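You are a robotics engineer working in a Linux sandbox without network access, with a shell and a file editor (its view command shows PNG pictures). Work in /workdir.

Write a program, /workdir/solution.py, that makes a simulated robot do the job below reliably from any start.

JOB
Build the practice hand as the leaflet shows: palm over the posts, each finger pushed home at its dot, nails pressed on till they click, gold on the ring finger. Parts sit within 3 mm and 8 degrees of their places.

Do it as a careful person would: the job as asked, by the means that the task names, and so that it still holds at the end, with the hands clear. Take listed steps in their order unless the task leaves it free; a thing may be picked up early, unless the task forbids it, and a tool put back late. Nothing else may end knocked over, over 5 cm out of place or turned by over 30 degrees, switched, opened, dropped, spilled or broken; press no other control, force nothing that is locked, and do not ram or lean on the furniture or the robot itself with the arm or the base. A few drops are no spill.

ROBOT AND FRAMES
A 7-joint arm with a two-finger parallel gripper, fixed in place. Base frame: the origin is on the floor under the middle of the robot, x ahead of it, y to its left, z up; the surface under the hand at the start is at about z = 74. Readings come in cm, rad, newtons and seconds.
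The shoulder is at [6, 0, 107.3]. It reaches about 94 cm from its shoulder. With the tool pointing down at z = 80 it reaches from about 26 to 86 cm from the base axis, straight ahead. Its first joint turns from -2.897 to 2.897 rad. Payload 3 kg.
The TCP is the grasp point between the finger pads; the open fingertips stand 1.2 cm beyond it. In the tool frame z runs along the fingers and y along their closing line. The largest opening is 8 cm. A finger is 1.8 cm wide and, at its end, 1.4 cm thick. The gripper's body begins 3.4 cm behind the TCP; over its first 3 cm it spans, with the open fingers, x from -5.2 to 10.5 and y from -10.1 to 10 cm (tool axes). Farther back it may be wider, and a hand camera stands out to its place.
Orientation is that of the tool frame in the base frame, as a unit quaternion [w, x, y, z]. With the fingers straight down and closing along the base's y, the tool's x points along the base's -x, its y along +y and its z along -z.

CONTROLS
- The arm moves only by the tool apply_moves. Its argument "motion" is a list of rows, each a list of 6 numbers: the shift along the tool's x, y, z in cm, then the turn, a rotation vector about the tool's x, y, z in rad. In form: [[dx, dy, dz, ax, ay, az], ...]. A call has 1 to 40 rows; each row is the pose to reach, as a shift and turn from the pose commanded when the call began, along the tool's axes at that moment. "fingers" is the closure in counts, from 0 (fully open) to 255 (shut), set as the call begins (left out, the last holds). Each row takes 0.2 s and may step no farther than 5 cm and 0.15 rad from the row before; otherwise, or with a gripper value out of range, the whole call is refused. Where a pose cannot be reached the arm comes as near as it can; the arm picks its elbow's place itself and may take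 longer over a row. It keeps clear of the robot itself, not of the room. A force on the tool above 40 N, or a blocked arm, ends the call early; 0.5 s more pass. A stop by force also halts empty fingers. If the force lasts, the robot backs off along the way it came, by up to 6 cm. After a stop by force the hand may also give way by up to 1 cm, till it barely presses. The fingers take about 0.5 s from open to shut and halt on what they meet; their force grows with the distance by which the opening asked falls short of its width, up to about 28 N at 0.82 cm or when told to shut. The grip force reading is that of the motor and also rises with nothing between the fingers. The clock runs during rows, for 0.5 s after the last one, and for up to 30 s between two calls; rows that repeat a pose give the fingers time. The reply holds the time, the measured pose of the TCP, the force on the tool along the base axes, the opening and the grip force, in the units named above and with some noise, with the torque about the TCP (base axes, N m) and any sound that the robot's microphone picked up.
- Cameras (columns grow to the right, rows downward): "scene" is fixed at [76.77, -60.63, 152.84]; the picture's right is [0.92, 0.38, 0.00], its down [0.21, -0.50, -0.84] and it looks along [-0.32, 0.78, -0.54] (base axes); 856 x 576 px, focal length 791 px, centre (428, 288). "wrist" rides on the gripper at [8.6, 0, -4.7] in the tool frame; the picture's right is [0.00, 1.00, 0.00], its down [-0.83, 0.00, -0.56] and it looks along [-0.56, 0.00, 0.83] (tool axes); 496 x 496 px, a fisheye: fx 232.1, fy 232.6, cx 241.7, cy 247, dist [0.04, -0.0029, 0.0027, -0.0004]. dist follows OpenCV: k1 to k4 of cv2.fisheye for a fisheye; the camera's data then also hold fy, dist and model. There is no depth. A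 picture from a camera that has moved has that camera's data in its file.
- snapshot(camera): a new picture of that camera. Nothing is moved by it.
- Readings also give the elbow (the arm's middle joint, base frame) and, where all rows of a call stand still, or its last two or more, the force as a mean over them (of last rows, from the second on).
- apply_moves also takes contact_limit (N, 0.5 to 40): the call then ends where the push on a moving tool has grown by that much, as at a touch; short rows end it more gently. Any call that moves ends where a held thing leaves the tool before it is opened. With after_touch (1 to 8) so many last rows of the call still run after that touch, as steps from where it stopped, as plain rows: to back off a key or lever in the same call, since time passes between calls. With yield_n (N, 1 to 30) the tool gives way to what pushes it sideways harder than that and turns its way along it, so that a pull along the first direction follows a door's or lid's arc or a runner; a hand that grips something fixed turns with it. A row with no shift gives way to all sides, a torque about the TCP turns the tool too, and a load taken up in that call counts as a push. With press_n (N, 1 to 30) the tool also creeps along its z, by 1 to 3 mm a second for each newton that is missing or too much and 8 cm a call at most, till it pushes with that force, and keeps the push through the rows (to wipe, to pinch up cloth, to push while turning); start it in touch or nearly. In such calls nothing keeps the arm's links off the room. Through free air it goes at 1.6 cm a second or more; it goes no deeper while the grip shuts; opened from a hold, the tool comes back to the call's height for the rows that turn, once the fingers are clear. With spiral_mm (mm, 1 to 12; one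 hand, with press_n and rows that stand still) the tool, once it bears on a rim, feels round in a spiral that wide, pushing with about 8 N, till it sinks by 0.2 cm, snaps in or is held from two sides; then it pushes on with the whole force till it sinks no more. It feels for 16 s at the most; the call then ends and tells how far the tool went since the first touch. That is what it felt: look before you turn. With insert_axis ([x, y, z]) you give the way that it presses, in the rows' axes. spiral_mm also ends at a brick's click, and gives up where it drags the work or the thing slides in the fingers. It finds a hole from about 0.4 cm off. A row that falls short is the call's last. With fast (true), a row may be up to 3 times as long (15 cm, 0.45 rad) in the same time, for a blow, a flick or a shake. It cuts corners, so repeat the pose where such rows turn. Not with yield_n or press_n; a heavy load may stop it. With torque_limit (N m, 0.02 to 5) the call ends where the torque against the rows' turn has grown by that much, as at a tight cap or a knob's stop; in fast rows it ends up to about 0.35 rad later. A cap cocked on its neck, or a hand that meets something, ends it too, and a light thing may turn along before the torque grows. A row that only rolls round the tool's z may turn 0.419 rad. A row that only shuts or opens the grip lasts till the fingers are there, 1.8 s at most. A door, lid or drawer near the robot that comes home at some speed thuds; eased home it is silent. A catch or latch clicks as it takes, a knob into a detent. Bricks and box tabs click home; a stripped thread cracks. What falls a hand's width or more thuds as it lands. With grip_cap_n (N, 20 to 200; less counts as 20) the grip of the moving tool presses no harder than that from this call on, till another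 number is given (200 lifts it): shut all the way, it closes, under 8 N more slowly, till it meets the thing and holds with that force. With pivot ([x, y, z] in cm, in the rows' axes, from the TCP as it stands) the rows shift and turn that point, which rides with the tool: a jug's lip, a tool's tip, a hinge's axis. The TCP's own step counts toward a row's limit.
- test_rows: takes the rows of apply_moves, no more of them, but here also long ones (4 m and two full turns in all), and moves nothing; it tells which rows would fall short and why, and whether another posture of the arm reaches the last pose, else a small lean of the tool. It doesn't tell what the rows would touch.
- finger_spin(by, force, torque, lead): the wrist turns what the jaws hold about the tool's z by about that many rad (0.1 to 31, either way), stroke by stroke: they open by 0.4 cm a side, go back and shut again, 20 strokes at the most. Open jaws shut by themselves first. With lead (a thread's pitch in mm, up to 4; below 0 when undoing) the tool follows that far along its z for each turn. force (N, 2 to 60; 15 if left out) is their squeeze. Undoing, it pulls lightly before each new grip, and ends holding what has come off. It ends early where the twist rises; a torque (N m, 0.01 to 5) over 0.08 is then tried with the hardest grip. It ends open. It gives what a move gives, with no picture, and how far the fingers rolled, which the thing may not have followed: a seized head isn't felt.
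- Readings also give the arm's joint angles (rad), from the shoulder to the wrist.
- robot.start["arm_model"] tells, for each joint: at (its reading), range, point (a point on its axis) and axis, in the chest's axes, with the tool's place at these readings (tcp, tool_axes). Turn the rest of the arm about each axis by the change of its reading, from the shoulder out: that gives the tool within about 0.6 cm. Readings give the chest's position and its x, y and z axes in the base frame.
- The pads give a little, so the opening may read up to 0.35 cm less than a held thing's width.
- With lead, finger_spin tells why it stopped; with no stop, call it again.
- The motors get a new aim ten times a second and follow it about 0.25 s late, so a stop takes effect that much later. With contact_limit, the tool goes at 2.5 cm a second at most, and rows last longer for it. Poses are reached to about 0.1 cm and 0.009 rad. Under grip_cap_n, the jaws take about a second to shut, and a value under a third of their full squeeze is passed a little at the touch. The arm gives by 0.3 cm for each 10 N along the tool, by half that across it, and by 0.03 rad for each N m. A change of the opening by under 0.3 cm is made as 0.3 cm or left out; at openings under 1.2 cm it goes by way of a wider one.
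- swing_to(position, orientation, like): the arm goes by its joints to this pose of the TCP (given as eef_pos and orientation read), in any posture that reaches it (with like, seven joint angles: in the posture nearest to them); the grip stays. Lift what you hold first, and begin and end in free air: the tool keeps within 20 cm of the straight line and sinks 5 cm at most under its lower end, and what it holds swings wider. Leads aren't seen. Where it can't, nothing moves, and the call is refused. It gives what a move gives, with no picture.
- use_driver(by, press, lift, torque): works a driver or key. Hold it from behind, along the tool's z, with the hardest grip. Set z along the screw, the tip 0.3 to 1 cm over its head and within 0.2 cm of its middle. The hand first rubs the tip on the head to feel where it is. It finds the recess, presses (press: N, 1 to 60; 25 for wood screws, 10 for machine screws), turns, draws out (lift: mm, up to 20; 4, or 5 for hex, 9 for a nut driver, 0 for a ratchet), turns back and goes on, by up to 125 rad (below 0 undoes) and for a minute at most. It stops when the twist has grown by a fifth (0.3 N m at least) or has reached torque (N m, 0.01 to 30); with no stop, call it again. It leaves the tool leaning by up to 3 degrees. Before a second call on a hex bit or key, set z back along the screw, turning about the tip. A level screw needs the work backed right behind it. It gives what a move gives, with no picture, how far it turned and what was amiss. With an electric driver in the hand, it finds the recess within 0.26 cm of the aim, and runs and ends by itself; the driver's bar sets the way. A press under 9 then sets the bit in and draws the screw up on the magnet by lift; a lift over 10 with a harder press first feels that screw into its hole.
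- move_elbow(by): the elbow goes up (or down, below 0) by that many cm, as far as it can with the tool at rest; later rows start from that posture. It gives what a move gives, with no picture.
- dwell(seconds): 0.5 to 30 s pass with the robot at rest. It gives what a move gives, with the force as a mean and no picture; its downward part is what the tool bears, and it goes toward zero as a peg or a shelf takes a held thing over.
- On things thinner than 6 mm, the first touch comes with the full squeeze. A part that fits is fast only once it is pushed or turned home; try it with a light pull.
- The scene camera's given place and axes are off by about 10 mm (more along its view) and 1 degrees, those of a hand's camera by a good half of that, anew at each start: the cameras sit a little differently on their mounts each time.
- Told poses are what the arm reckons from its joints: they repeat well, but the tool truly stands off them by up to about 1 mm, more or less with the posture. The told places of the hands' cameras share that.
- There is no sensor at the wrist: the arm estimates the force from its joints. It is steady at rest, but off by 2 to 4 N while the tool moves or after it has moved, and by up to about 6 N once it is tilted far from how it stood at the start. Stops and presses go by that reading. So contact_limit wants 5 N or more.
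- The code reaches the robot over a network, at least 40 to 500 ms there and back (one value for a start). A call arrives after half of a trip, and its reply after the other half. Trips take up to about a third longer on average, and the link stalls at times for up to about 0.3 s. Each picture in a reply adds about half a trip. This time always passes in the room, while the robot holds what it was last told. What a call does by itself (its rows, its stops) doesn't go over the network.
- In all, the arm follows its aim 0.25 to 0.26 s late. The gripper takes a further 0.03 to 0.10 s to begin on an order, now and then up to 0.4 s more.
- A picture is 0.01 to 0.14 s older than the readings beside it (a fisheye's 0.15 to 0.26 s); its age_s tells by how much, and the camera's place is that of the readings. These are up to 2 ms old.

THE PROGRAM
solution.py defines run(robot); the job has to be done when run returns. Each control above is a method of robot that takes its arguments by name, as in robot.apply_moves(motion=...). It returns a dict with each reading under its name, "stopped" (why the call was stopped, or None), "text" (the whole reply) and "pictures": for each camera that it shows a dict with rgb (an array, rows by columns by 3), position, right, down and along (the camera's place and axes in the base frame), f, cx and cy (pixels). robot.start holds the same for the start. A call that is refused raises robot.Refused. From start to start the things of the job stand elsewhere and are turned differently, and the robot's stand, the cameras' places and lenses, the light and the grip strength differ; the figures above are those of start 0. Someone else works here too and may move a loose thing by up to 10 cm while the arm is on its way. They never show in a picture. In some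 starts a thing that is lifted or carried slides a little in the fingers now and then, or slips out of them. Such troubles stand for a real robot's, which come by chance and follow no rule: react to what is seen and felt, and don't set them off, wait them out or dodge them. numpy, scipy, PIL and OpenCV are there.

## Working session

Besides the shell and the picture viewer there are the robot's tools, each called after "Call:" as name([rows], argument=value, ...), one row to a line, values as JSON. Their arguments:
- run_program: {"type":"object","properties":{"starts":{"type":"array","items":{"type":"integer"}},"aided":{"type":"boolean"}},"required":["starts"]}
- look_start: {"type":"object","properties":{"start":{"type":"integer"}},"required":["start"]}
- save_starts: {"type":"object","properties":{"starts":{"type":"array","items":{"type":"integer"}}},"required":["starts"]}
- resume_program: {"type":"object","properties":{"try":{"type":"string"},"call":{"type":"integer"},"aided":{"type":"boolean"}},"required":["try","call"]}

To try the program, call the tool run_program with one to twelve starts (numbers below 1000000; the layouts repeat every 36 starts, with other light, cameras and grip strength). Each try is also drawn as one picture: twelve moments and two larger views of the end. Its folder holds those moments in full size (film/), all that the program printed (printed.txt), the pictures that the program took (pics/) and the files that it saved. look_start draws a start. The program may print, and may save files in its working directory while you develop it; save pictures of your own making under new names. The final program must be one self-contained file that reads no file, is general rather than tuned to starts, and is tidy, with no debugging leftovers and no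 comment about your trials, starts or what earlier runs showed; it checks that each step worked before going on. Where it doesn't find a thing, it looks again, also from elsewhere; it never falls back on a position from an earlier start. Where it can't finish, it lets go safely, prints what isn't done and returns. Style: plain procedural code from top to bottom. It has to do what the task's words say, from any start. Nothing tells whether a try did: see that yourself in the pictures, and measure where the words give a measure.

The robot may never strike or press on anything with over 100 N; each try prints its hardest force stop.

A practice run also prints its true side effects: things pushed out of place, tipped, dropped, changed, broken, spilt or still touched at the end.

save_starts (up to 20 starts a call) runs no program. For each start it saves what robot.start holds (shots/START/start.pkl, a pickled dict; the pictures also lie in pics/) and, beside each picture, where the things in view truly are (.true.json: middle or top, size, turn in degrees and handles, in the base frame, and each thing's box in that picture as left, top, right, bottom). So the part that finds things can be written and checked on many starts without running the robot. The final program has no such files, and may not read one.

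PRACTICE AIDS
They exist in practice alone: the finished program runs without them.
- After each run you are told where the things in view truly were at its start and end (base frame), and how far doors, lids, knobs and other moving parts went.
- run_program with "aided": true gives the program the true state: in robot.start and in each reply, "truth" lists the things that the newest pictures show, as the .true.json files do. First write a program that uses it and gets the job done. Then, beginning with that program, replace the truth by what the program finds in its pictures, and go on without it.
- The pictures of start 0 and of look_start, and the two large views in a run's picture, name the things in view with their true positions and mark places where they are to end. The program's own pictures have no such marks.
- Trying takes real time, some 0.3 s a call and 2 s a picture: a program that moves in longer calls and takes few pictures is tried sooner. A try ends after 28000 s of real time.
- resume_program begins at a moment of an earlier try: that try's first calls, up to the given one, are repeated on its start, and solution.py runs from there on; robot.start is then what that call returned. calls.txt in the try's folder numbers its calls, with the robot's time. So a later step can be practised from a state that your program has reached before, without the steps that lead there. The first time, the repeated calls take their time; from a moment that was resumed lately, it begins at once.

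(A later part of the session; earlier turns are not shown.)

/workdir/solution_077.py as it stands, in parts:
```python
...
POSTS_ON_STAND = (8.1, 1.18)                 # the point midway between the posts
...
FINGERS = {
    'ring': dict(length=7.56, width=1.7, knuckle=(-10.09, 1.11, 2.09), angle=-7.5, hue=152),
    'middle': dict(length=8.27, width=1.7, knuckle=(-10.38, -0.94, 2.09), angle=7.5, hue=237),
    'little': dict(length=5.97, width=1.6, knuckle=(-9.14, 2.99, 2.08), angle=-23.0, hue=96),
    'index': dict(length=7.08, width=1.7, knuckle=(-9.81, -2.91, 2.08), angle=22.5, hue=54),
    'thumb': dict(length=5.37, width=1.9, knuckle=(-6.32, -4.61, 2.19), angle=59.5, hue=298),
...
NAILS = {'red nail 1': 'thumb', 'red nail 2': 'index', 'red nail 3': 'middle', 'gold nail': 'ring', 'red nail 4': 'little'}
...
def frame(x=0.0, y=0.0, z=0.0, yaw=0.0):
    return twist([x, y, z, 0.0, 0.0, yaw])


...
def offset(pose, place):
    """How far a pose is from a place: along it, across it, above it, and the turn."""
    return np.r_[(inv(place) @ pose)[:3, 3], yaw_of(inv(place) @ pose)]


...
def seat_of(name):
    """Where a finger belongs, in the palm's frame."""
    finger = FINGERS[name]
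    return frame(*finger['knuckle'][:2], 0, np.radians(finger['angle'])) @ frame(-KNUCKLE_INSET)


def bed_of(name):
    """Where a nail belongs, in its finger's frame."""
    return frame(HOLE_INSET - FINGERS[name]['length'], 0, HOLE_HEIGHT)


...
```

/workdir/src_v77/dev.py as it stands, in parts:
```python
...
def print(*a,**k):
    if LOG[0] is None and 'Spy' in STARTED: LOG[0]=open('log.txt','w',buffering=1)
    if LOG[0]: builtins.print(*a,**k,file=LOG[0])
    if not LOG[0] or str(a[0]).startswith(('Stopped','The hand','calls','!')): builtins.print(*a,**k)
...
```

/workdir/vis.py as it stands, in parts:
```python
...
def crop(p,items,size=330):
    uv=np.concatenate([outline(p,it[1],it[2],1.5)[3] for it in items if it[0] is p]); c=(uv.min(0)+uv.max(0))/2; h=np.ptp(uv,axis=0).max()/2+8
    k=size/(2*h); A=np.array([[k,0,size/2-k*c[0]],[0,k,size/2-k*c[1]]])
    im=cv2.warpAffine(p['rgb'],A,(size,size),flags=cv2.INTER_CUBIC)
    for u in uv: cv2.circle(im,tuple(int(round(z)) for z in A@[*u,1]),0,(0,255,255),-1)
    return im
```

View /workdir/runs/077_start163/film.png

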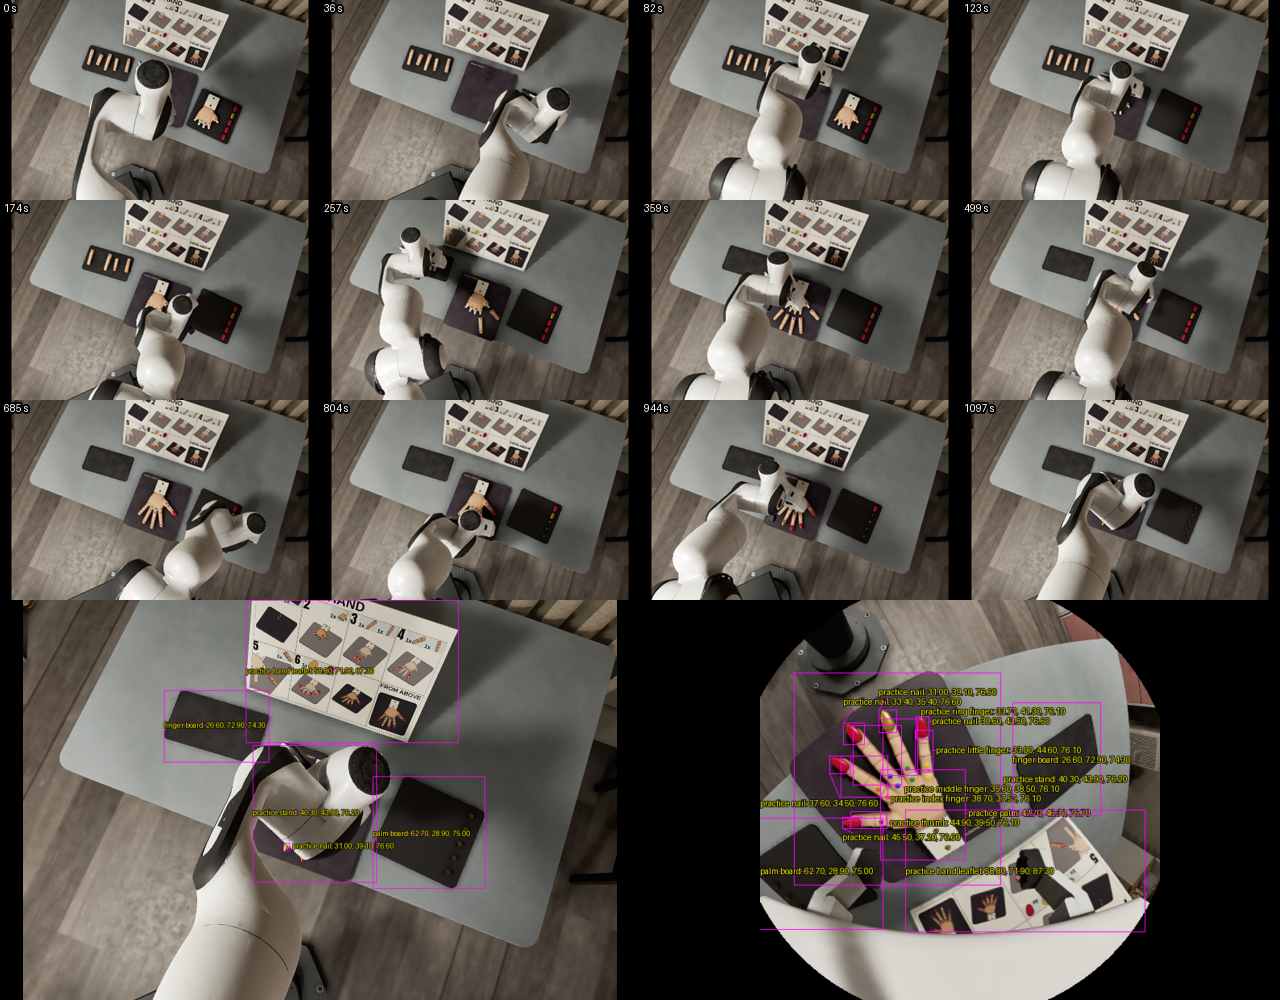

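Call:
run_program(starts=[168,169,170,171,172,173,174,175,176,177,178,179])

```text
start 168: the program ran to its end; ended at 1030 s after 554 calls; force stops 0; side effects: none; picture: runs/086_start168/film.png
truly, at the start (base frame, cm): practice stand middle [42.1, 41.6, 76.2], turned -44.0 degrees; practice palm middle [59.1, 23.0, 75.9], turned -49.0 degrees; practice ring finger middle [14.8, 66.8, 75.4], turned -54.0 degrees; practice thumb middle [17.3, 63.0, 75.4], turned -61.0 degrees; practice middle finger middle [19.6, 59.5, 75.4], turned -57.0 degrees; practice little finger middle [21.9, 56.0, 75.4], turned -52.0 degrees; practice index finger middle [24.4, 52.2, 75.4], turned -59.0 degrees; practice nail middle [59.8, 10.4, 76.0], turned -49.0 degrees; practice nail middle [62.5, 12.8, 76.0], turned -49.0 degrees; practice nail middle [65.2, 15.1, 76.0], turned -49.0 degrees; practice nail middle [68.0, 17.5, 76.0], turned -49.0 degrees; practice nail middle [70.7, 19.9, 76.0], turned -49.0 degrees; palm board middle [60.9, 20.9, 75.0], turned -49.0 degrees
truly, at the end (base frame, cm): practice stand middle [42.1, 41.6, 76.2], turned -44.0 degrees; practice palm middle [44.6, 44.0, 76.7], turned -44.0 degrees; practice ring finger middle [35.6, 39.0, 76.1], turned -51.0 degrees; practice thumb middle [46.8, 37.2, 76.1], turned 16.0 degrees; practice middle finger middle [37.5, 36.3, 76.1], turned -37.0 degrees; practice little finger middle [35.1, 42.4, 76.1], turned -67.0 degrees; practice index finger middle [40.6, 35.2, 76.1], turned -22.0 degrees; practice nail middle [47.5, 34.9, 76.6], turned 14.0 degrees; practice nail middle [39.4, 32.3, 76.6], turned -22.0 degrees; practice nail middle [35.2, 33.2, 76.6], turned -36.0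 degrees; practice nail middle [32.9, 36.9, 76.6], turned -52.0 degrees; practice nail middle [32.6, 41.4, 76.6], turned -67.0 degrees; practice hand leaflet middle [57.3, 63.0, 87.3], turned -46.0 degrees; finger board middle [19.6, 59.5, 74.3], turned -57.0 degrees; palm board middle [60.8, 21.0, 75.0], turned -49.0 degrees
The hand is built.

start 169: the program ran to its end; ended at 1165 s after 618 calls; force stops 0; side effects: none; picture: runs/086_start169/film.png
truly, at the start (base frame, cm): practice stand middle [54.7, 45.2, 76.2], turned -52.0 degrees; practice palm middle [75.8, 29.0, 75.9], turned -38.0 degrees; practice ring finger middle [30.5, 74.4, 75.4], turned -25.0 degrees; practice thumb middle [34.5, 72.2, 75.4], turned -32.0 degrees; practice middle finger middle [38.2, 70.2, 75.4], turned -28.0 degrees; practice little finger middle [41.8, 68.3, 75.4], turned -23.0 degrees; practice index finger middle [45.8, 65.2, 75.4], turned -4.0 degrees; practice nail middle [78.9, 16.8, 76.0], turned -38.0 degrees; practice nail middle [81.1, 19.6, 76.0], turned -38.0 degrees; practice nail middle [83.4, 22.5, 76.0], turned -38.0 degrees; practice nail middle [85.6, 25.3, 76.0], turned -38.0 degrees; practice nail middle [87.8, 28.2, 76.0], turned -38.0 degrees; finger board middle [38.2, 70.2, 74.3], turned -28.0 degrees
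truly, at the end (base frame, cm): practice stand middle [54.7, 45.3, 76.2], turned -52.0 degrees; practice palm middle [57.5, 47.3, 76.7], turned -52.0 degrees; practice ring finger middle [47.9, 43.6, 76.1], turned -59.0 degrees; practice thumb middle [58.7, 40.2, 76.1], turned 7.0 degrees; practice middle finger middle [49.3, 40.5, 76.1], turned -44.0 degrees; practice little finger middle [47.8, 47.0, 76.1], turned -75.0 degrees; practice index finger middle [52.3, 39.1, 76.1], turned -29.0 degrees; practice nail middle [59.0, 37.8, 76.6], turned 6.0 degrees; practice nail middle [50.7, 36.2, 76.6], turned -30.0 degrees; practice nail middle [46.7, 37.8, 76.6], turned -45.0 degrees; practice nail middle [44.9, 41.8, 76.6], turned -60.0 degrees; practice nail middle [45.2, 46.3, 76.6], turned -75.0 degrees; practice hand leaflet middle [76.8, 64.7, 87.3], turned -39.0 degrees; finger board middle [38.2, 70.2, 74.3], turned -28.0 degrees; palm board middle [78.2, 27.4, 75.0], turned -38.0 degrees
The hand is built.

start 170: the program ran to its end; ended at 991 s after 584 calls; force stops 0; side effects: none; picture: runs/086_start170/film.png
truly, at the start (base frame, cm): practice stand middle [47.9, 39.4, 76.2], turned -40.0 degrees; practice palm middle [67.6, 26.7, 75.9], turned 149.0 degrees; practice ring finger middle [19.4, 68.6, 75.4], turned -60.0 degrees; practice thumb middle [21.4, 64.5, 75.4], turned -67.0 degrees; practice middle finger middle [23.3, 60.8, 75.4], turned -63.0 degrees; practice little finger middle [25.2, 57.1, 75.4], turned -58.0 degrees; practice index finger middle [30.1, 50.9, 75.3], turned -80.0 degrees; practice nail middle [68.9, 13.3, 76.0], turned -47.0 degrees; practice nail middle [71.5, 15.7, 76.0], turned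 -47.0 degrees; practice nail middle [74.2, 18.2, 76.0], turned -47.0 degrees; practice nail middle [76.8, 20.6, 76.0], turned -47.0 degrees; practice nail middle [79.5, 23.1, 76.0], turned -47.0 degrees; palm board middle [69.7, 23.8, 75.0], turned -47.0 degrees
truly, at the end (base frame, cm): practice stand middle [47.9, 39.5, 76.2], turned -40.0 degrees; practice palm middle [50.1, 42.0, 76.7], turned -40.0 degrees; practice ring finger middle [41.5, 36.4, 76.1], turned -48.0 degrees; practice thumb middle [52.8, 35.3, 76.1], turned 19.0 degrees; practice middle finger middle [43.7, 33.8, 76.1], turned -32.0 degrees; practice little finger middle [40.7, 39.8, 76.1], turned -63.0 degrees; practice index finger middle [46.8, 33.0, 76.1], turned -17.0 degrees; practice nail middle [53.6, 33.1, 76.6], turned 18.0 degrees; practice nail middle [45.8, 29.9, 76.6], turned -20.0 degrees; practice nail middle [41.6, 30.6, 76.6], turned -33.0 degrees; practice nail middle [38.9, 34.1, 76.6], turned -50.0 degrees; practice nail middle [38.3, 38.6, 76.6], turned -64.0 degrees; practice hand leaflet middle [68.0, 59.4, 87.3], turned -40.0 degrees; palm board middle [69.7, 23.9, 75.0], turned -47.0 degrees; finger board middle [23.4, 60.5, 74.3], turned -63.0 degrees
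The hand is built.

start 171: the program ran to its end; ended at 1163 s after 629 calls; force stops 0; side effects: none; picture: runs/086_start171/film.png
truly, at the start (base frame, cm): practice stand middle [54.5, 5.0, 76.2], turned -90.0 degrees; practice palm middle [62.9, -25.5, 75.9], turned 87.0 degrees; practice ring finger middle [57.8, 41.4, 75.4], turned -74.0 degrees; practice thumb middle [58.8, 36.9, 75.4], turned -81.0 degrees; practice middle finger middle [59.7, 32.8, 75.4], turned -77.0 degrees; practice little finger middle [60.6, 28.8, 75.4], turned -72.0 degrees; practice index finger middle [61.7, 24.3, 75.4], turned -79.0 degrees; practice nail middle [50.4, -34.4, 76.0], turned -89.0 degrees; practice nail middle [54.0, -34.4, 76.0], turned -89.0 degrees; practice nail middle [57.6, -34.3, 76.0], turned -89.0 degrees; practice nail middle [61.2, -34.2, 76.0], turned -89.0 degrees; practice nail middle [64.8, -34.2, 76.0], turned -89.0 degrees; palm board middle [58.0, -27.1, 75.0], turned -89.0 degrees
truly, at the end (base frame, cm): practice stand middle [54.6, 5.1, 76.2], turned -90.0 degrees; practice palm middle [57.9, 5.1, 76.7], turned -90.0 degrees; practice ring finger middle [48.1, 8.0, 76.1], turned -97.0 degrees; practice thumb middle [54.5, -1.3, 76.1], turned -29.0 degrees; practice middle finger middle [47.4, 4.8, 76.1], turned -82.0 degrees; practice little finger middle [50.1, 10.9, 76.1], turned -113.0 degrees; practice index finger middle [48.9, 1.8, 76.1], turned -66.0 degrees; practice nail middle [53.3, -3.4, 76.6], turned -33.0 degrees; practice nail middle [45.9, 0.5, 76.6], turned -69.0 degrees; practice nail middle [43.6, 4.2, 76.6], turned -82.0 degrees; practice nail middle [44.6, 8.5, 76.6], turned -99.0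 degrees; practice nail middle [47.7, 11.9, 76.6], turned -114.0 degrees; practice hand leaflet middle [82.9, 13.3, 87.3], turned -93.0 degrees; finger board middle [59.7, 32.8, 74.3], turned -77.0 degrees; palm board middle [58.0, -27.1, 75.0], turned -89.0 degrees
Trying again: the little finger is not where it was
The hand is built.

start 172: the program ran to its end; ended at 1104 s after 612 calls; force stops 0; side effects: none; picture: runs/086_start172/film.png
truly, at the start (base frame, cm): practice stand middle [44.3, 43.3, 76.2], turned -43.0 degrees; practice palm middle [59.0, 24.4, 75.9], turned 125.0 degrees; practice ring finger middle [18.6, 71.4, 75.4], turned -41.0 degrees; practice thumb middle [21.9, 68.2, 75.4], turned -48.0 degrees; practice middle finger middle [24.9, 65.2, 75.4], turned -44.0 degrees; practice little finger middle [27.8, 62.3, 75.4], turned -39.0 degrees; practice index finger middle [31.1, 59.1, 75.4], turned -46.0 degrees; practice nail middle [61.5, 11.2, 76.0], turned -50.0 degrees; practice nail middle [64.2, 13.5, 76.0], turned -50.0 degrees; practice nail middle [67.0, 15.9, 76.0], turned -50.0 degrees; practice nail middle [69.8, 18.2, 76.0], turned -50.0 degrees; practice nail middle [72.5, 20.5, 76.0], turned -50.0 degrees; palm board middle [62.8, 21.7, 75.0], turned -50.0 degrees
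truly, at the end (base frame, cm): practice stand middle [44.4, 43.3, 76.2], turned -43.0 degrees; practice palm middle [46.7, 45.7, 76.7], turned -43.0 degrees; practice ring finger middle [37.8, 40.6, 76.1], turned -51.0 degrees; practice thumb middle [49.0, 38.9, 76.1], turned 15.0 degrees; practice middle finger middle [39.8, 37.9, 76.1], turned -35.0 degrees; practice little finger middle [37.2, 43.9, 76.1], turned -66.0 degrees; practice index finger middle [42.9, 36.8, 76.1], turned -21.0 degrees; practice nail middle [49.6, 36.6, 76.6], turned 13.0 degrees; practice nail middle [41.7, 33.8, 76.6], turned -21.0 degrees; practice nail middle [37.6, 34.7, 76.6], turned -36.0 degrees; practice nail middle [35.1, 38.4, 76.6], turned -51.0 degrees; practice nail middle [34.7, 42.8, 76.6], turned -66.0 degrees; practice hand leaflet middle [61.8, 64.6, 87.3], turned -43.0 degrees; finger board middle [24.8, 65.2, 74.3], turned -44.0 degrees; palm board middle [62.7, 21.9, 75.0], turned -50.0 degrees
The hand is built.

start 173: the program ran to its end; ended at 1080 s after 612 calls; force stops 0; side effects: none; picture: runs/086_start173/film.png
truly, at the start (base frame, cm): practice stand middle [58.0, 48.9, 76.2], turned -38.0 degrees; practice palm middle [76.2, 31.9, 75.9], turned -49.0 degrees; practice ring finger middle [30.1, 75.4, 75.4], turned -54.0 degrees; practice thumb middle [32.6, 71.5, 75.4], turned -61.0 degrees; practice middle finger middle [34.9, 68.0, 75.4], turned -57.0 degrees; practice little finger middle [37.1, 64.5, 75.4], turned -52.0 degrees; practice index finger middle [39.6, 60.7, 75.4], turned -59.0 degrees; practice nail middle [76.9, 19.3, 76.0], turned -49.0 degrees; practice nail middle [79.6, 21.7, 76.0], turned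 -49.0 degrees; practice nail middle [82.3, 24.0, 76.0], turned -49.0 degrees; practice nail middle [85.0, 26.4, 76.0], turned -49.0 degrees; practice nail middle [87.8, 28.8, 76.0], turned -49.0 degrees
truly, at the end (base frame, cm): practice stand middle [53.2, 47.4, 76.2], turned -38.0 degrees; practice palm middle [55.3, 50.0, 76.7], turned -39.0 degrees; practice ring finger middle [46.8, 44.2, 76.1], turned -46.0 degrees; practice thumb middle [58.1, 43.3, 76.1], turned 20.0 degrees; practice middle finger middle [49.0, 41.6, 76.1], turned -31.0 degrees; practice little finger middle [45.9, 47.5, 76.1], turned -62.0 degrees; practice index finger middle [52.2, 40.8, 76.1], turned -16.0 degrees; practice nail middle [58.9, 41.1, 76.6], turned 20.0 degrees; practice nail middle [51.3, 37.7, 76.6], turned -16.0 degrees; practice nail middle [47.0, 38.3, 76.6], turned -31.0 degrees; practice nail middle [44.3, 41.7, 76.6], turned -46.0 degrees; practice nail middle [43.6, 46.2, 76.6], turned -60.0 degrees; finger board middle [34.8, 68.0, 74.3], turned -57.0 degrees; practice hand leaflet middle [80.5, 66.6, 87.3], turned -47.0 degrees; palm board middle [77.9, 30.0, 75.0], turned -49.0 degrees
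Trying again: the arm did not get where it was sent (stopped in row 9: the held thing left the tool; the commanded pose is now the measured one)
Trying again: the jaws met something on the way down to the ring finger
The hand is built.

start 174: the program ran to its end; ended at 953 s after 560 calls; force stops 0; side effects: none; picture: runs/086_start174/film.png
truly, at the start (base frame, cm): practice stand middle [59.0, 14.4, 76.2], turned -87.0 degrees; practice palm middle [64.1, -14.3, 75.9], turned -88.0 degrees; practice ring finger middle [58.4, 51.4, 75.4], turned -96.0 degrees; practice thumb middle [57.7, 46.9, 75.4], turned -103.0 degrees; practice middle finger middle [57.0, 42.7, 75.4], turned -99.0 degrees; practice little finger middle [56.4, 38.7, 75.4], turned -94.0 degrees; practice index finger middle [55.7, 34.2, 75.4], turned -101.0 degrees; practice nail middle [56.7, -24.5, 76.0], turned -88.0 degrees; practice nail middle [60.3, -24.4, 76.0], turned -88.0 degrees; practice nail middle [63.9, -24.2, 76.0], turned -88.0 degrees; practice nail middle [67.5, -24.1, 76.0], turned -88.0 degrees; practice nail middle [71.1, -24.0, 76.0], turned -88.0 degrees; finger board middle [57.0, 42.7, 74.3], turned -99.0 degrees
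truly, at the end (base frame, cm): practice stand middle [59.0, 14.4, 76.2], turned -87.0 degrees; practice palm middle [62.4, 14.5, 76.7], turned -87.0 degrees; practice ring finger middle [52.4, 16.9, 76.1], turned -95.0 degrees; practice thumb middle [59.2, 7.9, 76.1], turned -30.0 degrees; practice middle finger middle [51.9, 13.6, 76.1], turned -80.0 degrees; practice little finger middle [54.3, 19.9, 76.1], turned -111.0 degrees; practice index finger middle [53.5, 10.8, 76.1], turned -65.0 degrees; practice nail middle [58.1, 5.8, 76.6], turned -30.0 degrees; practice nail middle [50.6, 9.4, 76.6], turned -64.0 degrees; practice nail middle [48.2, 12.9, 76.6], turned -80.0 degrees; practice nail middle [49.0, 17.2, 76.6], turned -97.0 degrees; practice nail middle [51.8, 20.8, 76.6], turned -109.0 degrees; finger board middle [57.0, 42.7, 74.3], turned -99.0 degrees; practice hand leaflet middle [89.8, 12.7, 87.3], turned -90.0 degrees; palm board middle [64.2, -17.0, 75.0], turned -88.0 degrees
The hand is built.

start 175: the program ran to its end; ended at 1240 s after 648 calls; force stops 0; side effects: none; picture: runs/086_start175/film.png
truly, at the start (base frame, cm): practice stand middle [35.5, 48.0, 76.2], turned -49.0 degrees; practice palm middle [57.6, 33.9, 75.9], turned -42.0 degrees; practice ring finger middle [13.0, 79.2, 75.4], turned -52.0 degrees; practice thumb middle [15.7, 75.4, 75.4], turned -59.0 degrees; practice middle finger middle [18.1, 72.0, 75.4], turned -55.0 degrees; practice little finger middle [20.4, 68.7, 75.4], turned -50.0 degrees; practice index finger middle [23.1, 64.9, 75.4], turned -57.0 degrees; practice nail middle [59.8, 21.5, 76.0], turned -42.0 degrees; practice nail middle [62.2, 24.2, 76.0], turned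 -42.0 degrees; practice nail middle [64.6, 26.9, 76.0], turned -42.0 degrees; practice nail middle [67.0, 29.5, 76.0], turned -42.0 degrees; practice nail middle [69.4, 32.2, 76.0], turned -42.0 degrees; palm board middle [59.6, 32.1, 75.0], turned -42.0 degrees
truly, at the end (base frame, cm): practice stand middle [35.5, 48.1, 76.2], turned -49.0 degrees; practice palm middle [38.2, 50.3, 76.7], turned -49.0 degrees; practice ring finger middle [28.9, 46.0, 76.1], turned -56.0 degrees; practice thumb middle [39.8, 43.3, 76.1], turned 9.0 degrees; practice middle finger middle [30.4, 43.1, 76.1], turned -41.0 degrees; practice little finger middle [28.5, 49.4, 76.1], turned -71.0 degrees; practice index finger middle [33.5, 41.8, 76.1], turned -26.0 degrees; practice nail middle [40.1, 40.9, 76.6], turned 7.0 degrees; practice nail middle [32.1, 38.9, 76.6], turned -27.0 degrees; practice nail middle [27.9, 40.2, 76.6], turned -41.0 degrees; practice nail middle [26.0, 44.1, 76.6], turned -58.0 degrees; practice nail middle [26.0, 48.6, 76.6], turned -73.0 degrees; practice hand leaflet middle [58.1, 67.9, 87.3], turned -50.0 degrees; finger board middle [18.0, 72.0, 74.3], turned -55.0 degrees; palm board middle [59.6, 32.1, 75.0], turned -42.0 degrees
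Trying again: the arm did not get where it was sent (stopped in row 15: the held thing left the tool; the commanded pose is now the measured one)
The hand is built.

start 176: the program ran to its end; ended at 1167 s after 568 calls; force stops 0; side effects: none; picture: runs/086_start176/film.png
truly, at the start (base frame, cm): practice stand middle [43.6, 35.7, 76.2], turned -36.0 degrees; practice palm middle [63.0, 17.3, 75.9], turned -39.0 degrees; practice ring finger middle [17.6, 62.9, 75.4], turned -52.0 degrees; practice thumb middle [20.3, 59.1, 75.4], turned -59.0 degrees; practice middle finger middle [22.7, 55.7, 75.4], turned -55.0 degrees; practice little finger middle [25.1, 52.4, 75.4], turned -50.0 degrees; practice index finger middle [31.3, 50.1, 75.4], turned -14.0 degrees; practice nail middle [65.9, 5.1, 76.0], turned -39.0 degrees; practice nail middle [68.2, 7.9, 76.0], turned -39.0 degrees; practice nail middle [70.4, 10.7, 76.0], turned -39.0 degrees; practice nail middle [72.7, 13.5, 76.0], turned -39.0 degrees; practice nail middle [75.0, 16.3, 76.0], turned -39.0 degrees
truly, at the end (base frame, cm): practice stand middle [43.3, 29.2, 76.2], turned -37.0 degrees; practice palm middle [45.4, 31.8, 76.7], turned -37.0 degrees; practice ring finger middle [37.1, 25.8, 76.1], turned -45.0 degrees; practice thumb middle [48.4, 25.3, 76.1], turned 22.0 degrees; practice middle finger middle [39.3, 23.2, 76.1], turned -29.0 degrees; practice little finger middle [36.1, 29.0, 76.1], turned -59.0 degrees; practice index finger middle [42.6, 22.6, 76.1], turned -14.0 degrees; practice nail middle [49.3, 23.1, 76.6], turned 21.0 degrees; practice nail middle [41.8, 19.4, 76.6], turned -16.0 degrees; practice nail middle [37.5, 19.9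, 76.6], turned -30.0 degrees; practice nail middle [34.6, 23.3, 76.6], turned -46.0 degrees; practice nail middle [33.8, 27.6, 76.6], turned -60.0 degrees; palm board middle [65.1, 15.6, 75.0], turned -39.0 degrees; practice hand leaflet middle [64.8, 56.4, 87.3], turned -43.0 degrees; finger board middle [22.7, 55.7, 74.3], turned -55.0 degrees
The hand is built.

start 177: the program ran to its end; ended at 1058 s after 572 calls; force stops 0; side effects: none; picture: runs/086_start177/film.png
truly, at the start (base frame, cm): practice stand middle [70.6, 13.5, 76.2], turned -89.0 degrees; practice palm middle [75.9, -11.8, 75.9], turned -89.0 degrees; practice ring finger middle [73.6, 51.5, 75.4], turned -100.0 degrees; practice thumb middle [72.5, 47.1, 75.4], turned -107.0 degrees; practice middle finger middle [71.6, 43.0, 75.4], turned -103.0 degrees; practice little finger middle [70.7, 39.0, 75.4], turned -98.0 degrees; practice index finger middle [71.4, 32.1, 75.4], turned 0.0 degrees; practice nail middle [68.4, -21.9, 76.0], turned -89.0 degrees; practice nail middle [72.0, -21.8, 76.0], turned -89.0 degrees; practice nail middle [75.6, -21.8, 76.0], turned -89.0 degrees; practice nail middle [79.2, -21.7, 76.0], turned -89.0 degrees; practice nail middle [82.8, -21.6, 76.0], turned -89.0 degrees; palm board middle [75.9, -14.5, 75.0], turned -89.0 degrees
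truly, at the end (base frame, cm): practice stand middle [70.6, 13.5, 76.2], turned -89.0 degrees; practice palm middle [74.0, 13.4, 76.7], turned -89.0 degrees; practice ring finger middle [64.1, 16.2, 76.1], turned -97.0 degrees; practice thumb middle [70.6, 7.0, 76.1], turned -31.0 degrees; practice middle finger middle [63.5, 12.9, 76.1], turned -81.0 degrees; practice little finger middle [66.0, 19.0, 76.1], turned -111.0 degrees; practice index finger middle [64.9, 10.0, 76.1], turned -67.0 degrees; practice nail middle [69.4, 4.9, 76.6], turned -30.0 degrees; practice nail middle [62.0, 8.7, 76.6], turned -66.0 degrees; practice nail middle [59.7, 12.3, 76.6], turned -81.0 degrees; practice nail middle [60.6, 16.6, 76.6], turned -96.0 degrees; practice nail middle [63.5, 19.9, 76.6], turned -111.0 degrees; practice hand leaflet middle [100.3, 11.6, 87.3], turned -85.0 degrees; finger board middle [71.6, 43.1, 74.3], turned -103.0 degrees; palm board middle [75.9, -14.5, 75.0], turned -89.0 degrees
The hand is built.

start 178: the program ran to its end; ended at 988 s after 564 calls; force stops 0; side effects: none; picture: runs/086_start178/film.png
truly, at the start (base frame, cm): practice stand middle [35.6, 49.2, 76.2], turned -49.0 degrees; practice palm middle [54.3, 35.0, 75.9], turned 118.0 degrees; practice ring finger middle [10.8, 78.1, 75.4], turned -32.0 degrees; practice thumb middle [14.5, 75.4, 75.4], turned -39.0 degrees; practice middle finger middle [17.9, 73.0, 75.4], turned -35.0 degrees; practice little finger middle [21.2, 70.6, 75.4], turned -30.0 degrees; practice index finger middle [27.8, 70.3, 75.4], turned 156.0 degrees; practice nail middle [53.6, 20.1, 76.0], turned -51.0 degrees; practice nail middle [56.4, 22.4, 76.0],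 turned -51.0 degrees; practice nail middle [59.2, 24.6, 76.0], turned -51.0 degrees; practice nail middle [62.0, 26.8, 76.0], turned -51.0 degrees; practice nail middle [64.8, 29.1, 76.0], turned -51.0 degrees; finger board middle [17.9, 73.0, 74.3], turned -35.0 degrees
truly, at the end (base frame, cm): practice stand middle [35.7, 49.2, 76.2], turned -49.0 degrees; practice palm middle [38.3, 51.4, 76.7], turned -48.0 degrees; practice ring finger middle [29.0, 47.1, 76.1], turned -56.0 degrees; practice thumb middle [39.9, 44.3, 76.1], turned 10.0 degrees; practice middle finger middle [30.5, 44.1, 76.1], turned -41.0 degrees; practice little finger middle [28.5, 50.5, 76.1], turned -72.0 degrees; practice index finger middle [33.6, 42.9, 76.1], turned -26.0 degrees; practice nail middle [40.4, 42.0, 76.6], turned 10.0 degrees; practice nail middle [32.2, 40.0, 76.6], turned -27.0 degrees; practice nail middle [28.0, 41.2, 76.6], turned -41.0 degrees; practice nail middle [26.1, 45.1, 76.6], turned -56.0 degrees; practice nail middle [26.0, 49.7, 76.6], turned -71.0 degrees; practice hand leaflet middle [56.6, 70.3, 87.3], turned -50.0 degrees; finger board middle [17.9, 73.0, 74.3], turned -35.0 degrees; palm board middle [55.1, 30.6, 75.0], turned -51.0 degrees
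The hand is built.

start 179: the program ran to its end; ended at 1096 s after 623 calls; force stops 0; side effects: none; picture: runs/086_start179/film.png
truly, at the start (base frame, cm): practice stand middle [42.5, 56.0, 76.2], turned -45.0 degrees; practice palm middle [59.4, 35.4, 75.9], turned -19.0 degrees; practice ring finger middle [15.2, 81.2, 75.4], turned -59.0 degrees; practice thumb middle [17.3, 77.1, 75.4], turned -66.0 degrees; practice middle finger middle [19.3, 73.5, 75.4], turned -62.0 degrees; practice little finger middle [21.2, 69.8, 75.4], turned -57.0 degrees; practice index finger middle [23.4, 65.8, 75.4], turned -64.0 degrees; practice nail middle [66.2, 24.8, 76.0], turned -19.0 degrees; practice nail middle [67.4, 28.2, 76.0], turned -19.0 degrees; practice nail middle [68.6, 31.6, 76.0], turned -19.0 degrees; practice nail middle [69.7, 35.0, 76.0], turned -19.0 degrees; practice nail middle [70.9, 38.4, 76.0], turned -19.0 degrees
truly, at the end (base frame, cm): practice stand middle [42.6, 56.0, 76.2], turned -45.0 degrees; practice palm middle [45.0, 58.3, 76.7], turned -45.0 degrees; practice ring finger middle [35.9, 53.4, 76.1], turned -52.0 degrees; practice thumb middle [47.1, 51.4, 76.1], turned 14.0 degrees; practice middle finger middle [37.8, 50.7, 76.1], turned -37.0 degrees; practice little finger middle [35.3, 56.8, 76.1], turned -68.0 degrees; practice index finger middle [40.9, 49.5, 76.1], turned -22.0 degrees; practice nail middle [47.6, 49.1, 76.6], turned 14.0 degrees; practice nail middle [39.6, 46.6, 76.6], turned -23.0 degrees; practice nail middle [35.5, 47.7, 76.6], turned -38.0 degrees; practice nail middle [33.1, 51.3, 76.6], turned -55.0 degrees; practice nail middle [32.9, 55.8, 76.6], turned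 -68.0 degrees; practice hand leaflet middle [61.0, 73.8, 87.3], turned -46.0 degrees; finger board middle [19.3, 73.4, 74.3], turned -62.0 degrees; palm board middle [61.8, 34.5, 75.0], turned -20.0 degrees
Trying again: the middle finger is not where it was
Trying again: the arm did not get where it was sent (stopped in row 4: the held thing left the tool; the commanded pose is now the measured one)
Trying again: the arm did not get where it was sent (stopped in row 8: the held thing left the tool; the commanded pose is now the measured one)
The hand is built.
```

```bash
cd /workdir && grep -n "def grade" -A40 src/dev.py | head -90; grep -n "TRUE" src/dev.py src/dev_base.py | head
```

```text
src/dev.py:40:            print('TRUE palm',pp(inv(nom)@pm))
src/dev.py:45:                    print('TRUE',f,pp(inv(nom@seat_of(f)@frame(-FINGERS[f]['length']/2))@tpose(f)@frame(-FINGERS[f]['length']/2)),'nail',pp(inv(b)@tpose(k)))
```

```bash
cd /workdir && sed -n 1,75p src/dev.py; sed -n 1,60p src/dev_base.py
```

```text
# ---- dev helpers
import pickle, time
np.set_printoptions(precision=3,suppress=True,linewidth=200)
TR={}
def upd(r):
    for t in r.get('truth') or []:
        TR[t['name'].replace('practice ','').replace(' finger','') if 'nail' not in t['name'] else 'nail%.0f_%.0f'%tuple(t['centre'][:2])]=t
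def tpose(name):
    t=TR[name]; F=frame(*t['centre'][:2],t['foot_top_z'][0],np.radians(t['yaw']+90))
    if name=='palm': return F@frame(4.75,1.2)
    if name=='stand': return F@frame(z=1.3)
    if name in FINGERS: return F@frame(FINGERS[name]['length']/2)
    return F@frame(.6,0,.5)
def versus(name,pose):
    if name in NAILS:
        ks=[k for k in TR if k.startswith('nail')]
        if not ks: return ''
        name=min(ks,key=lambda k:norm(np.array(TR[k]['centre'])-pose[:3,3]))
    return 'err '+pp(inv(tpose(name))@pose) if name in TR else ''
def pp(T):
    lean=np.degrees(untwist(inv(levelled(T))@T@(TOOL_DOWN if T[2,2]<0 else np.eye(4)))[3:5])
    return '(%.2f %.2f %.2f | %.1f%s)'%(*T[:3,3],np.degrees(yaw_of(T)),' lean %.1f %.1f'%tuple(lean) if norm(lean)>.05 else '')
class Spy:
    def __init__(s,robot): STARTED.add('Spy'); s.r=robot; s.start=robot.start; s.Refused=robot.Refused; s.n=0; s.pics=0; s.events=[]; s.t0=time.time(); upd(robot.start)
    def __getattr__(s,k):
        f=getattr(s.r,k)
        def g(**kw):
            r=f(**kw); s.n+=1; upd(r); s.pics+=k=='snapshot'; s.t=r.get('time') or s.__dict__.get('t')
            if k=='apply_moves' and (r['stopped'] or 'heard' in r):
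                print('      #%d'%s.n,{a:b for a,b in kw.items() if a!='motion'},r['eef_pos'],'F',r['force'],'w',r['width'],str(r['stopped']).replace('stopped in ','').replace('the force on the tool ','')[:40],r.get('heard',''))
            return r
        return g
def keep(bot,n):
    pickle.dump({k:v for k,v in bot.items() if k not in('robot','views')},open('state_%d.pkl'%n,'wb'))
def summary(robot,bot=None):
    if bot and 'stand' in bot and TR:
        TR.clear(); look_at(bot,bot['stand'][:3,3],24)
        if 'palm' in TR and 'stand' in TR:
            st,pm=tpose('stand'),tpose('palm'); nom=st@frame(*POSTS_ON_STAND)
            print('TRUE palm',pp(inv(nom)@pm))
            for f in FINGERS:
                b=nom@seat_of(f)@bed_of(f); ks=[k for k in TR if k.startswith('nail')]
                if f in TR and ks:
                    k=min(ks,key=lambda k:norm(np.array(TR[k]['centre'])-b[:3,3]))
                    print('TRUE',f,pp(inv(nom@seat_of(f)@frame(-FINGERS[f]['length']/2))@tpose(f)@frame(-FINGERS[f]['length']/2)),'nail',pp(inv(b)@tpose(k)))
    print('calls',robot.n,'pics',robot.pics,'sim',robot.t,'real',round(time.time()-robot.t0))
def resumed(robot,state):
    robot=Spy(robot); bot=pickle.load(open(state,'rb')); bot['robot']=robot; bot['views']={}
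    take_readings(bot,robot.start); bot['aim']=bot['tool']
    for k,v in dict(upset={},blocked=[],attempts=Counter(),holding=None,clicks_before=Counter()).items(): bot.setdefault(k,v)
    bot.setdefault('leaflet',at_height(bot['stand'],TABLE)@frame(LEAFLET_FOOT))
    if 'bench' not in bot:
        import glob; f=sorted(glob.glob(state.rsplit('_',1)[0]+'_*.pkl'),key=lambda f:int(f.split('_')[-1][:-4]))[0]; b0=pickle.load(open(f,'rb'))
        bot['holders']=b0['holders']=[apply(b0['parts'][name], (-0.6, 0, 0)) + 0.6 * b0['stand'][:3, 0] for name in NAILS]; bot['bench']=find_bench(b0)
    return robot,bot
import builtins
LOG=[None]
def print(*a,**k):
    if LOG[0] is None and 'Spy' in STARTED: LOG[0]=open('log.txt','w',buffering=1)
    if LOG[0]: builtins.print(*a,**k,file=LOG[0])
    if not LOG[0] or str(a[0]).startswith(('Stopped','The hand','calls','!')): builtins.print(*a,**k)
STARTED=set()

def all_steps():
    steps = [('the palm', mount_palm, ())]
    steps += [('laying out the %s finger' % name, lay_out, (name,)) for name in NAILS.values()]
    steps += [('the %s finger' % name, mount_finger, (name,)) for name in FINGERS]
    steps += [('squaring the palm', square_palm, (0.1,))]
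    steps += [('the nail of the %s finger' % finger, mount_nail, (name,)) for name, finger in NAILS.items()]
    return steps + [('the last check', check_hand, ())]
def go_on(robot,bot,steps,tries=24):
    try:
        for s in steps:
            print('=====', s[0], robot.n, bot['reply']['time']); keep(bot,robot.n)
            insist(bot,s[1],*s[2],tries=tries)
import numpy as np, time, pickle, cv2
from scipy.spatial.transform import Rotation as Ro
np.set_printoptions(precision=3,suppress=True,linewidth=200)
R0=np.diag([-1.,1,-1])
def rz(a): return Ro.from_rotvec([0,0,a]).as_matrix()
def ry(a): return Ro.from_rotvec([0,a,0]).as_matrix()
def rx(a): return Ro.from_rotvec([a,0,0]).as_matrix()
def quat(q): return Ro.from_quat(list(q[1:])+[q[0]]).as_matrix()
G={}; T={}
def upd(r):
    for t in r.get('truth') or []:
        T[t['name'].replace('practice ','') if 'nail' not in t['name'] else 'nail%.0f_%.0f'%tuple(t['centre'][:2])]=t
def init(robot):
    s=robot.start; G['robot']=robot
    G['p']=np.array(s['eef_pos']); G['R']=quat(s['orientation']); upd(s); G['last']=s
    G['h']=np.degrees(np.arctan2(-G['R'][1,0],-G['R'][0,0])); G['pitch']=0; G['roll']=0
def ori(h,pitch,roll=0): return rz(np.radians(h))@ry(-np.radians(pitch))@rx(np.radians(roll))@R0
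def go(p,h,pitch=0,roll=0,step=4,quiet=False,wrap=True,**kw):
    p=np.array(p,float); az=np.degrees(np.arctan2(p[1],p[0]-6))
    if wrap: h=az+(h-az+135)%360-135
    n=int(max(np.linalg.norm(p-G['p'])/step,np.radians(np.linalg.norm([h-G['h'],pitch-G['pitch'],roll-G['roll']]))/.13))+1
    P=[(G['p']+(p-G['p'])*u,ori(G['h']+(h-G['h'])*u,G['pitch']+(pitch-G['pitch'])*u,G['roll']+(roll-G['roll'])*u)) for u in np.arange(1,n+1)/n]
    P+=[P[-1]]*2
    while P:
        Q,P=P[:40],P[40:]
        rows=[list(np.r_[G['R'].T@(a-G['p']),Ro.from_matrix(G['R'].T@b).as_rotvec()]) for a,b in Q]
        r=G['robot'].apply_moves(motion=rows,**kw); G['p'],G['R']=Q[-1]
        if r['stopped']: break
    G.update(h=h,pitch=pitch,roll=roll,last=r)
    if not quiet or r['stopped']: print('go',p.round(2),round(h,1),pitch,'err',np.array(r['eef_pos'])-p,Ro.from_matrix(G['R'].T@quat(r['orientation'])).as_rotvec(),r['stopped'],r['force'],r['width'])
    return r
def snap(cam='wrist'):
    r=G['robot'].snapshot(camera=cam); upd(r); return r
def view(c,h,dist,elev,roll=0):
    """camera looks at c from dist, elev degrees off vertical, heading h"""
    pitch=np.clip(elev-34,-34,15); R=ori(h,pitch,roll)
    d=rz(np.radians(h))@rx(np.radians(roll))@np.array([np.sin(np.radians(elev)),0,-np.cos(np.radians(elev))])
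    p=np.array(c)-d*dist-R@[8.6,0,-4.7]
    p[2]=max(p[2],80)
    go(p,h,pitch,roll,quiet=True); return snap()
def loc(name,dx,dy,z):
    t=T[name]; p=np.array(t['centre'])+rz(np.radians(t['yaw']))@[dx,dy,0]; p[2]=z; return p
def az(p): return np.degrees(np.arctan2(p[1],p[0]-6))
```

```bash
cd /workdir && cat > grade.py <<'E'
import sys, numpy as np
from solution_077 import *
def F(x,y,a): return frame(x,y,0,np.radians(a+90))
for line in sys.stdin:
    v=line.split()
    if not v: continue
    n=v[0]; p=np.array(v[1:],float).reshape(12,3)
    nom=F(*p[0])@frame(*POSTS_ON_STAND)
    places=[nom@frame(-4.75,-1.2)]+[nom@seat_of(f)@frame(-FINGERS[f]['length']/2) for f in ('ring','thumb','middle','little','index')]+[nom@seat_of(f)@bed_of(f)@frame(-.6) for f in NAILS.values()]
    o=np.array([offset(F(*q),pl) for q,pl in zip(p[1:],places)])
    d=np.hypot(o[:,0],o[:,1])
    print(n,'max cm %.2f (#%d)'%(d.max(),d.argmax()),'max deg %.1f'%np.degrees(np.abs(o[:,3]).max()),d.round(2))
E
python3 grade.py <<'E'
168 42.1 41.6 -44 44.6 44.0 -44 35.6 39.0 -51 46.8 37.2 16 37.5 36.3 -37 35.1 42.4 -67 40.6 35.2 -22 47.5 34.9 14 39.4 32.3 -22 35.2 33.2 -36 32.9 36.9 -52 32.6 41.4 -67
169 54.7 45.3 -52 57.5 47.3 -52 47.9 43.6 -59 58.7 40.2 7 49.3 40.5 -44 47.8 47.0 -75 52.3 39.1 -29 59.0 37.8 6 50.7 36.2 -30 46.7 37.8 -45 44.9 41.8 -60 45.2 46.3 -75
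170 47.9 39.5 -40 50.1 42.0 -40 41.5 36.4 -48 52.8 35.3 19 43.7 33.8 -32 40.7 39.8 -63 46.8 33.0 -17 53.6 33.1 18 45.8 29.9 -20 41.6 30.6 -33 38.9 34.1 -50 38.3 38.6 -64
171 54.6 5.1 -90 57.9 5.1 -90 48.1 8.0 -97 54.5 -1.3 -29 47.4 4.8 -82 50.1 10.9 -113 48.9 1.8 -66 53.3 -3.4 -33 45.9 0.5 -69 43.6 4.2 -82 44.6 8.5 -99 47.7 11.9 -114
172 44.4 43.3 -43 46.7 45.7 -43 37.8 40.6 -51 49.0 38.9 15 39.8 37.9 -35 37.2 43.9 -66 42.9 36.8 -21 49.6 36.6 13 41.7 33.8 -21 37.6 34.7 -36 35.1 38.4 -51 34.7 42.8 -66
173 53.2 47.4 -38 55.3 50.0 -39 46.8 44.2 -46 58.1 43.3 20 49.0 41.6 -31 45.9 47.5 -62 52.2 40.8 -16 58.9 41.1 20 51.3 37.7 -16 47.0 38.3 -31 44.3 41.7 -46 43.6 46.2 -60
174 59.0 14.4 -87 62.4 14.5 -87 52.4 16.9 -95 59.2 7.9 -30 51.9 13.6 -80 54.3 19.9 -111 53.5 10.8 -65 58.1 5.8 -30 50.6 9.4 -64 48.2 12.9 -80 49.0 17.2 -97 51.8 20.8 -109
175 35.5 48.1 -49 38.2 50.3 -49 28.9 46.0 -56 39.8 43.3 9 30.4 43.1 -41 28.5 49.4 -71 33.5 41.8 -26 40.1 40.9 7 32.1 38.9 -27 27.9 40.2 -41 26.0 44.1 -58 26.0 48.6 -73
176 43.3 29.2 -37 45.4 31.8 -37 37.1 25.8 -45 48.4 25.3 22 39.3 23.2 -29 36.1 29.0 -59 42.6 22.6 -14 49.3 23.1 21 41.8 19.4 -16 37.5 19.9 -30 34.6 23.3 -46 33.8 27.6 -60
177 70.6 13.5 -89 74.0 13.4 -89 64.1 16.2 -97 70.6 7.0 -31 63.5 12.9 -81 66.0 19.0 -111 64.9 10.0 -67 69.4 4.9 -30 62.0 8.7 -66 59.7 12.3 -81 60.6 16.6 -96 63.5 19.9 -111
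178 35.7 49.2 -49 38.3 51.4 -48 29.0 47.1 -56 39.9 44.3 10 30.5 44.1 -41 28.5 50.5 -72 33.6 42.9 -26 40.4 42.0 10 32.2 40.0 -27 28.0 41.2 -41 26.1 45.1 -56 26.0 49.7 -71
179 42.6 56.0 -45 45.0 58.3 -45 35.9 53.4 -52 47.1 51.4 14 37.8 50.7 -37 35.3 56.8 -68 40.9 49.5 -22 47.6 49.1 14 39.6 46.6 -23 35.5 47.7 -38 33.1 51.3 -55 32.9 55.8 -68
E
python3 - <<'E'
from PIL import Image
ims=[Image.open('/workdir/runs/086_start%d/film.png'%s).crop((760,650,1010,900)).resize((375,375),Image.LANCZOS) for s in range(168,180)]
W=Image.new('RGB',(1500,1125))
for i,m in enumerate(ims): W.paste(m,(375*(i%4),375*(i//4)))
W.save('/workdir/tmp/ends086.png')
E
```

```text
168 max cm 0.23 (#10) max deg 1.5 [0.16 0.13 0.08 0.15 0.22 0.06 0.14 0.17 0.12 0.19 0.23]
169 max cm 0.16 (#0) max deg 1.5 [0.16 0.11 0.07 0.08 0.13 0.03 0.1  0.1  0.09 0.11 0.12]
170 max cm 0.14 (#10) max deg 2.5 [0.06 0.03 0.1  0.1  0.13 0.05 0.05 0.06 0.09 0.09 0.14]
171 max cm 0.16 (#4) max deg 2.5 [0.05 0.02 0.12 0.11 0.16 0.08 0.11 0.02 0.04 0.07 0.13]
172 max cm 0.19 (#6) max deg 3.5 [0.04 0.11 0.11 0.11 0.05 0.09 0.19 0.15 0.03 0.13 0.06]
173 max cm 0.28 (#6) max deg 1.5 [0.04 0.19 0.24 0.14 0.2  0.16 0.28 0.19 0.19 0.16 0.18]
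174 max cm 0.18 (#2) max deg 2.5 [0.08 0.07 0.18 0.03 0.14 0.08 0.17 0.08 0.1  0.12 0.14]
175 max cm 0.21 (#9) max deg 3.5 [0.16 0.21 0.08 0.04 0.1  0.08 0.07 0.13 0.08 0.21 0.16]
176 max cm 0.09 (#0) max deg 1.5 [0.09 0.07 0.07 0.05 0.02 0.03 0.07 0.08 0.07 0.06 0.07]
177 max cm 0.19 (#6) max deg 1.5 [0.15 0.09 0.16 0.09 0.06 0.06 0.19 0.03 0.11 0.07 0.17]
178 max cm 0.14 (#9) max deg 1.0 [0.06 0.11 0.08 0.12 0.1  0.02 0.05 0.03 0.13 0.14 0.05]
179 max cm 0.16 (#6) max deg 2.5 [0.06 0.07 0.09 0.05 0.13 0.1  0.16 0.12 0.08 0.1  0.04]
```

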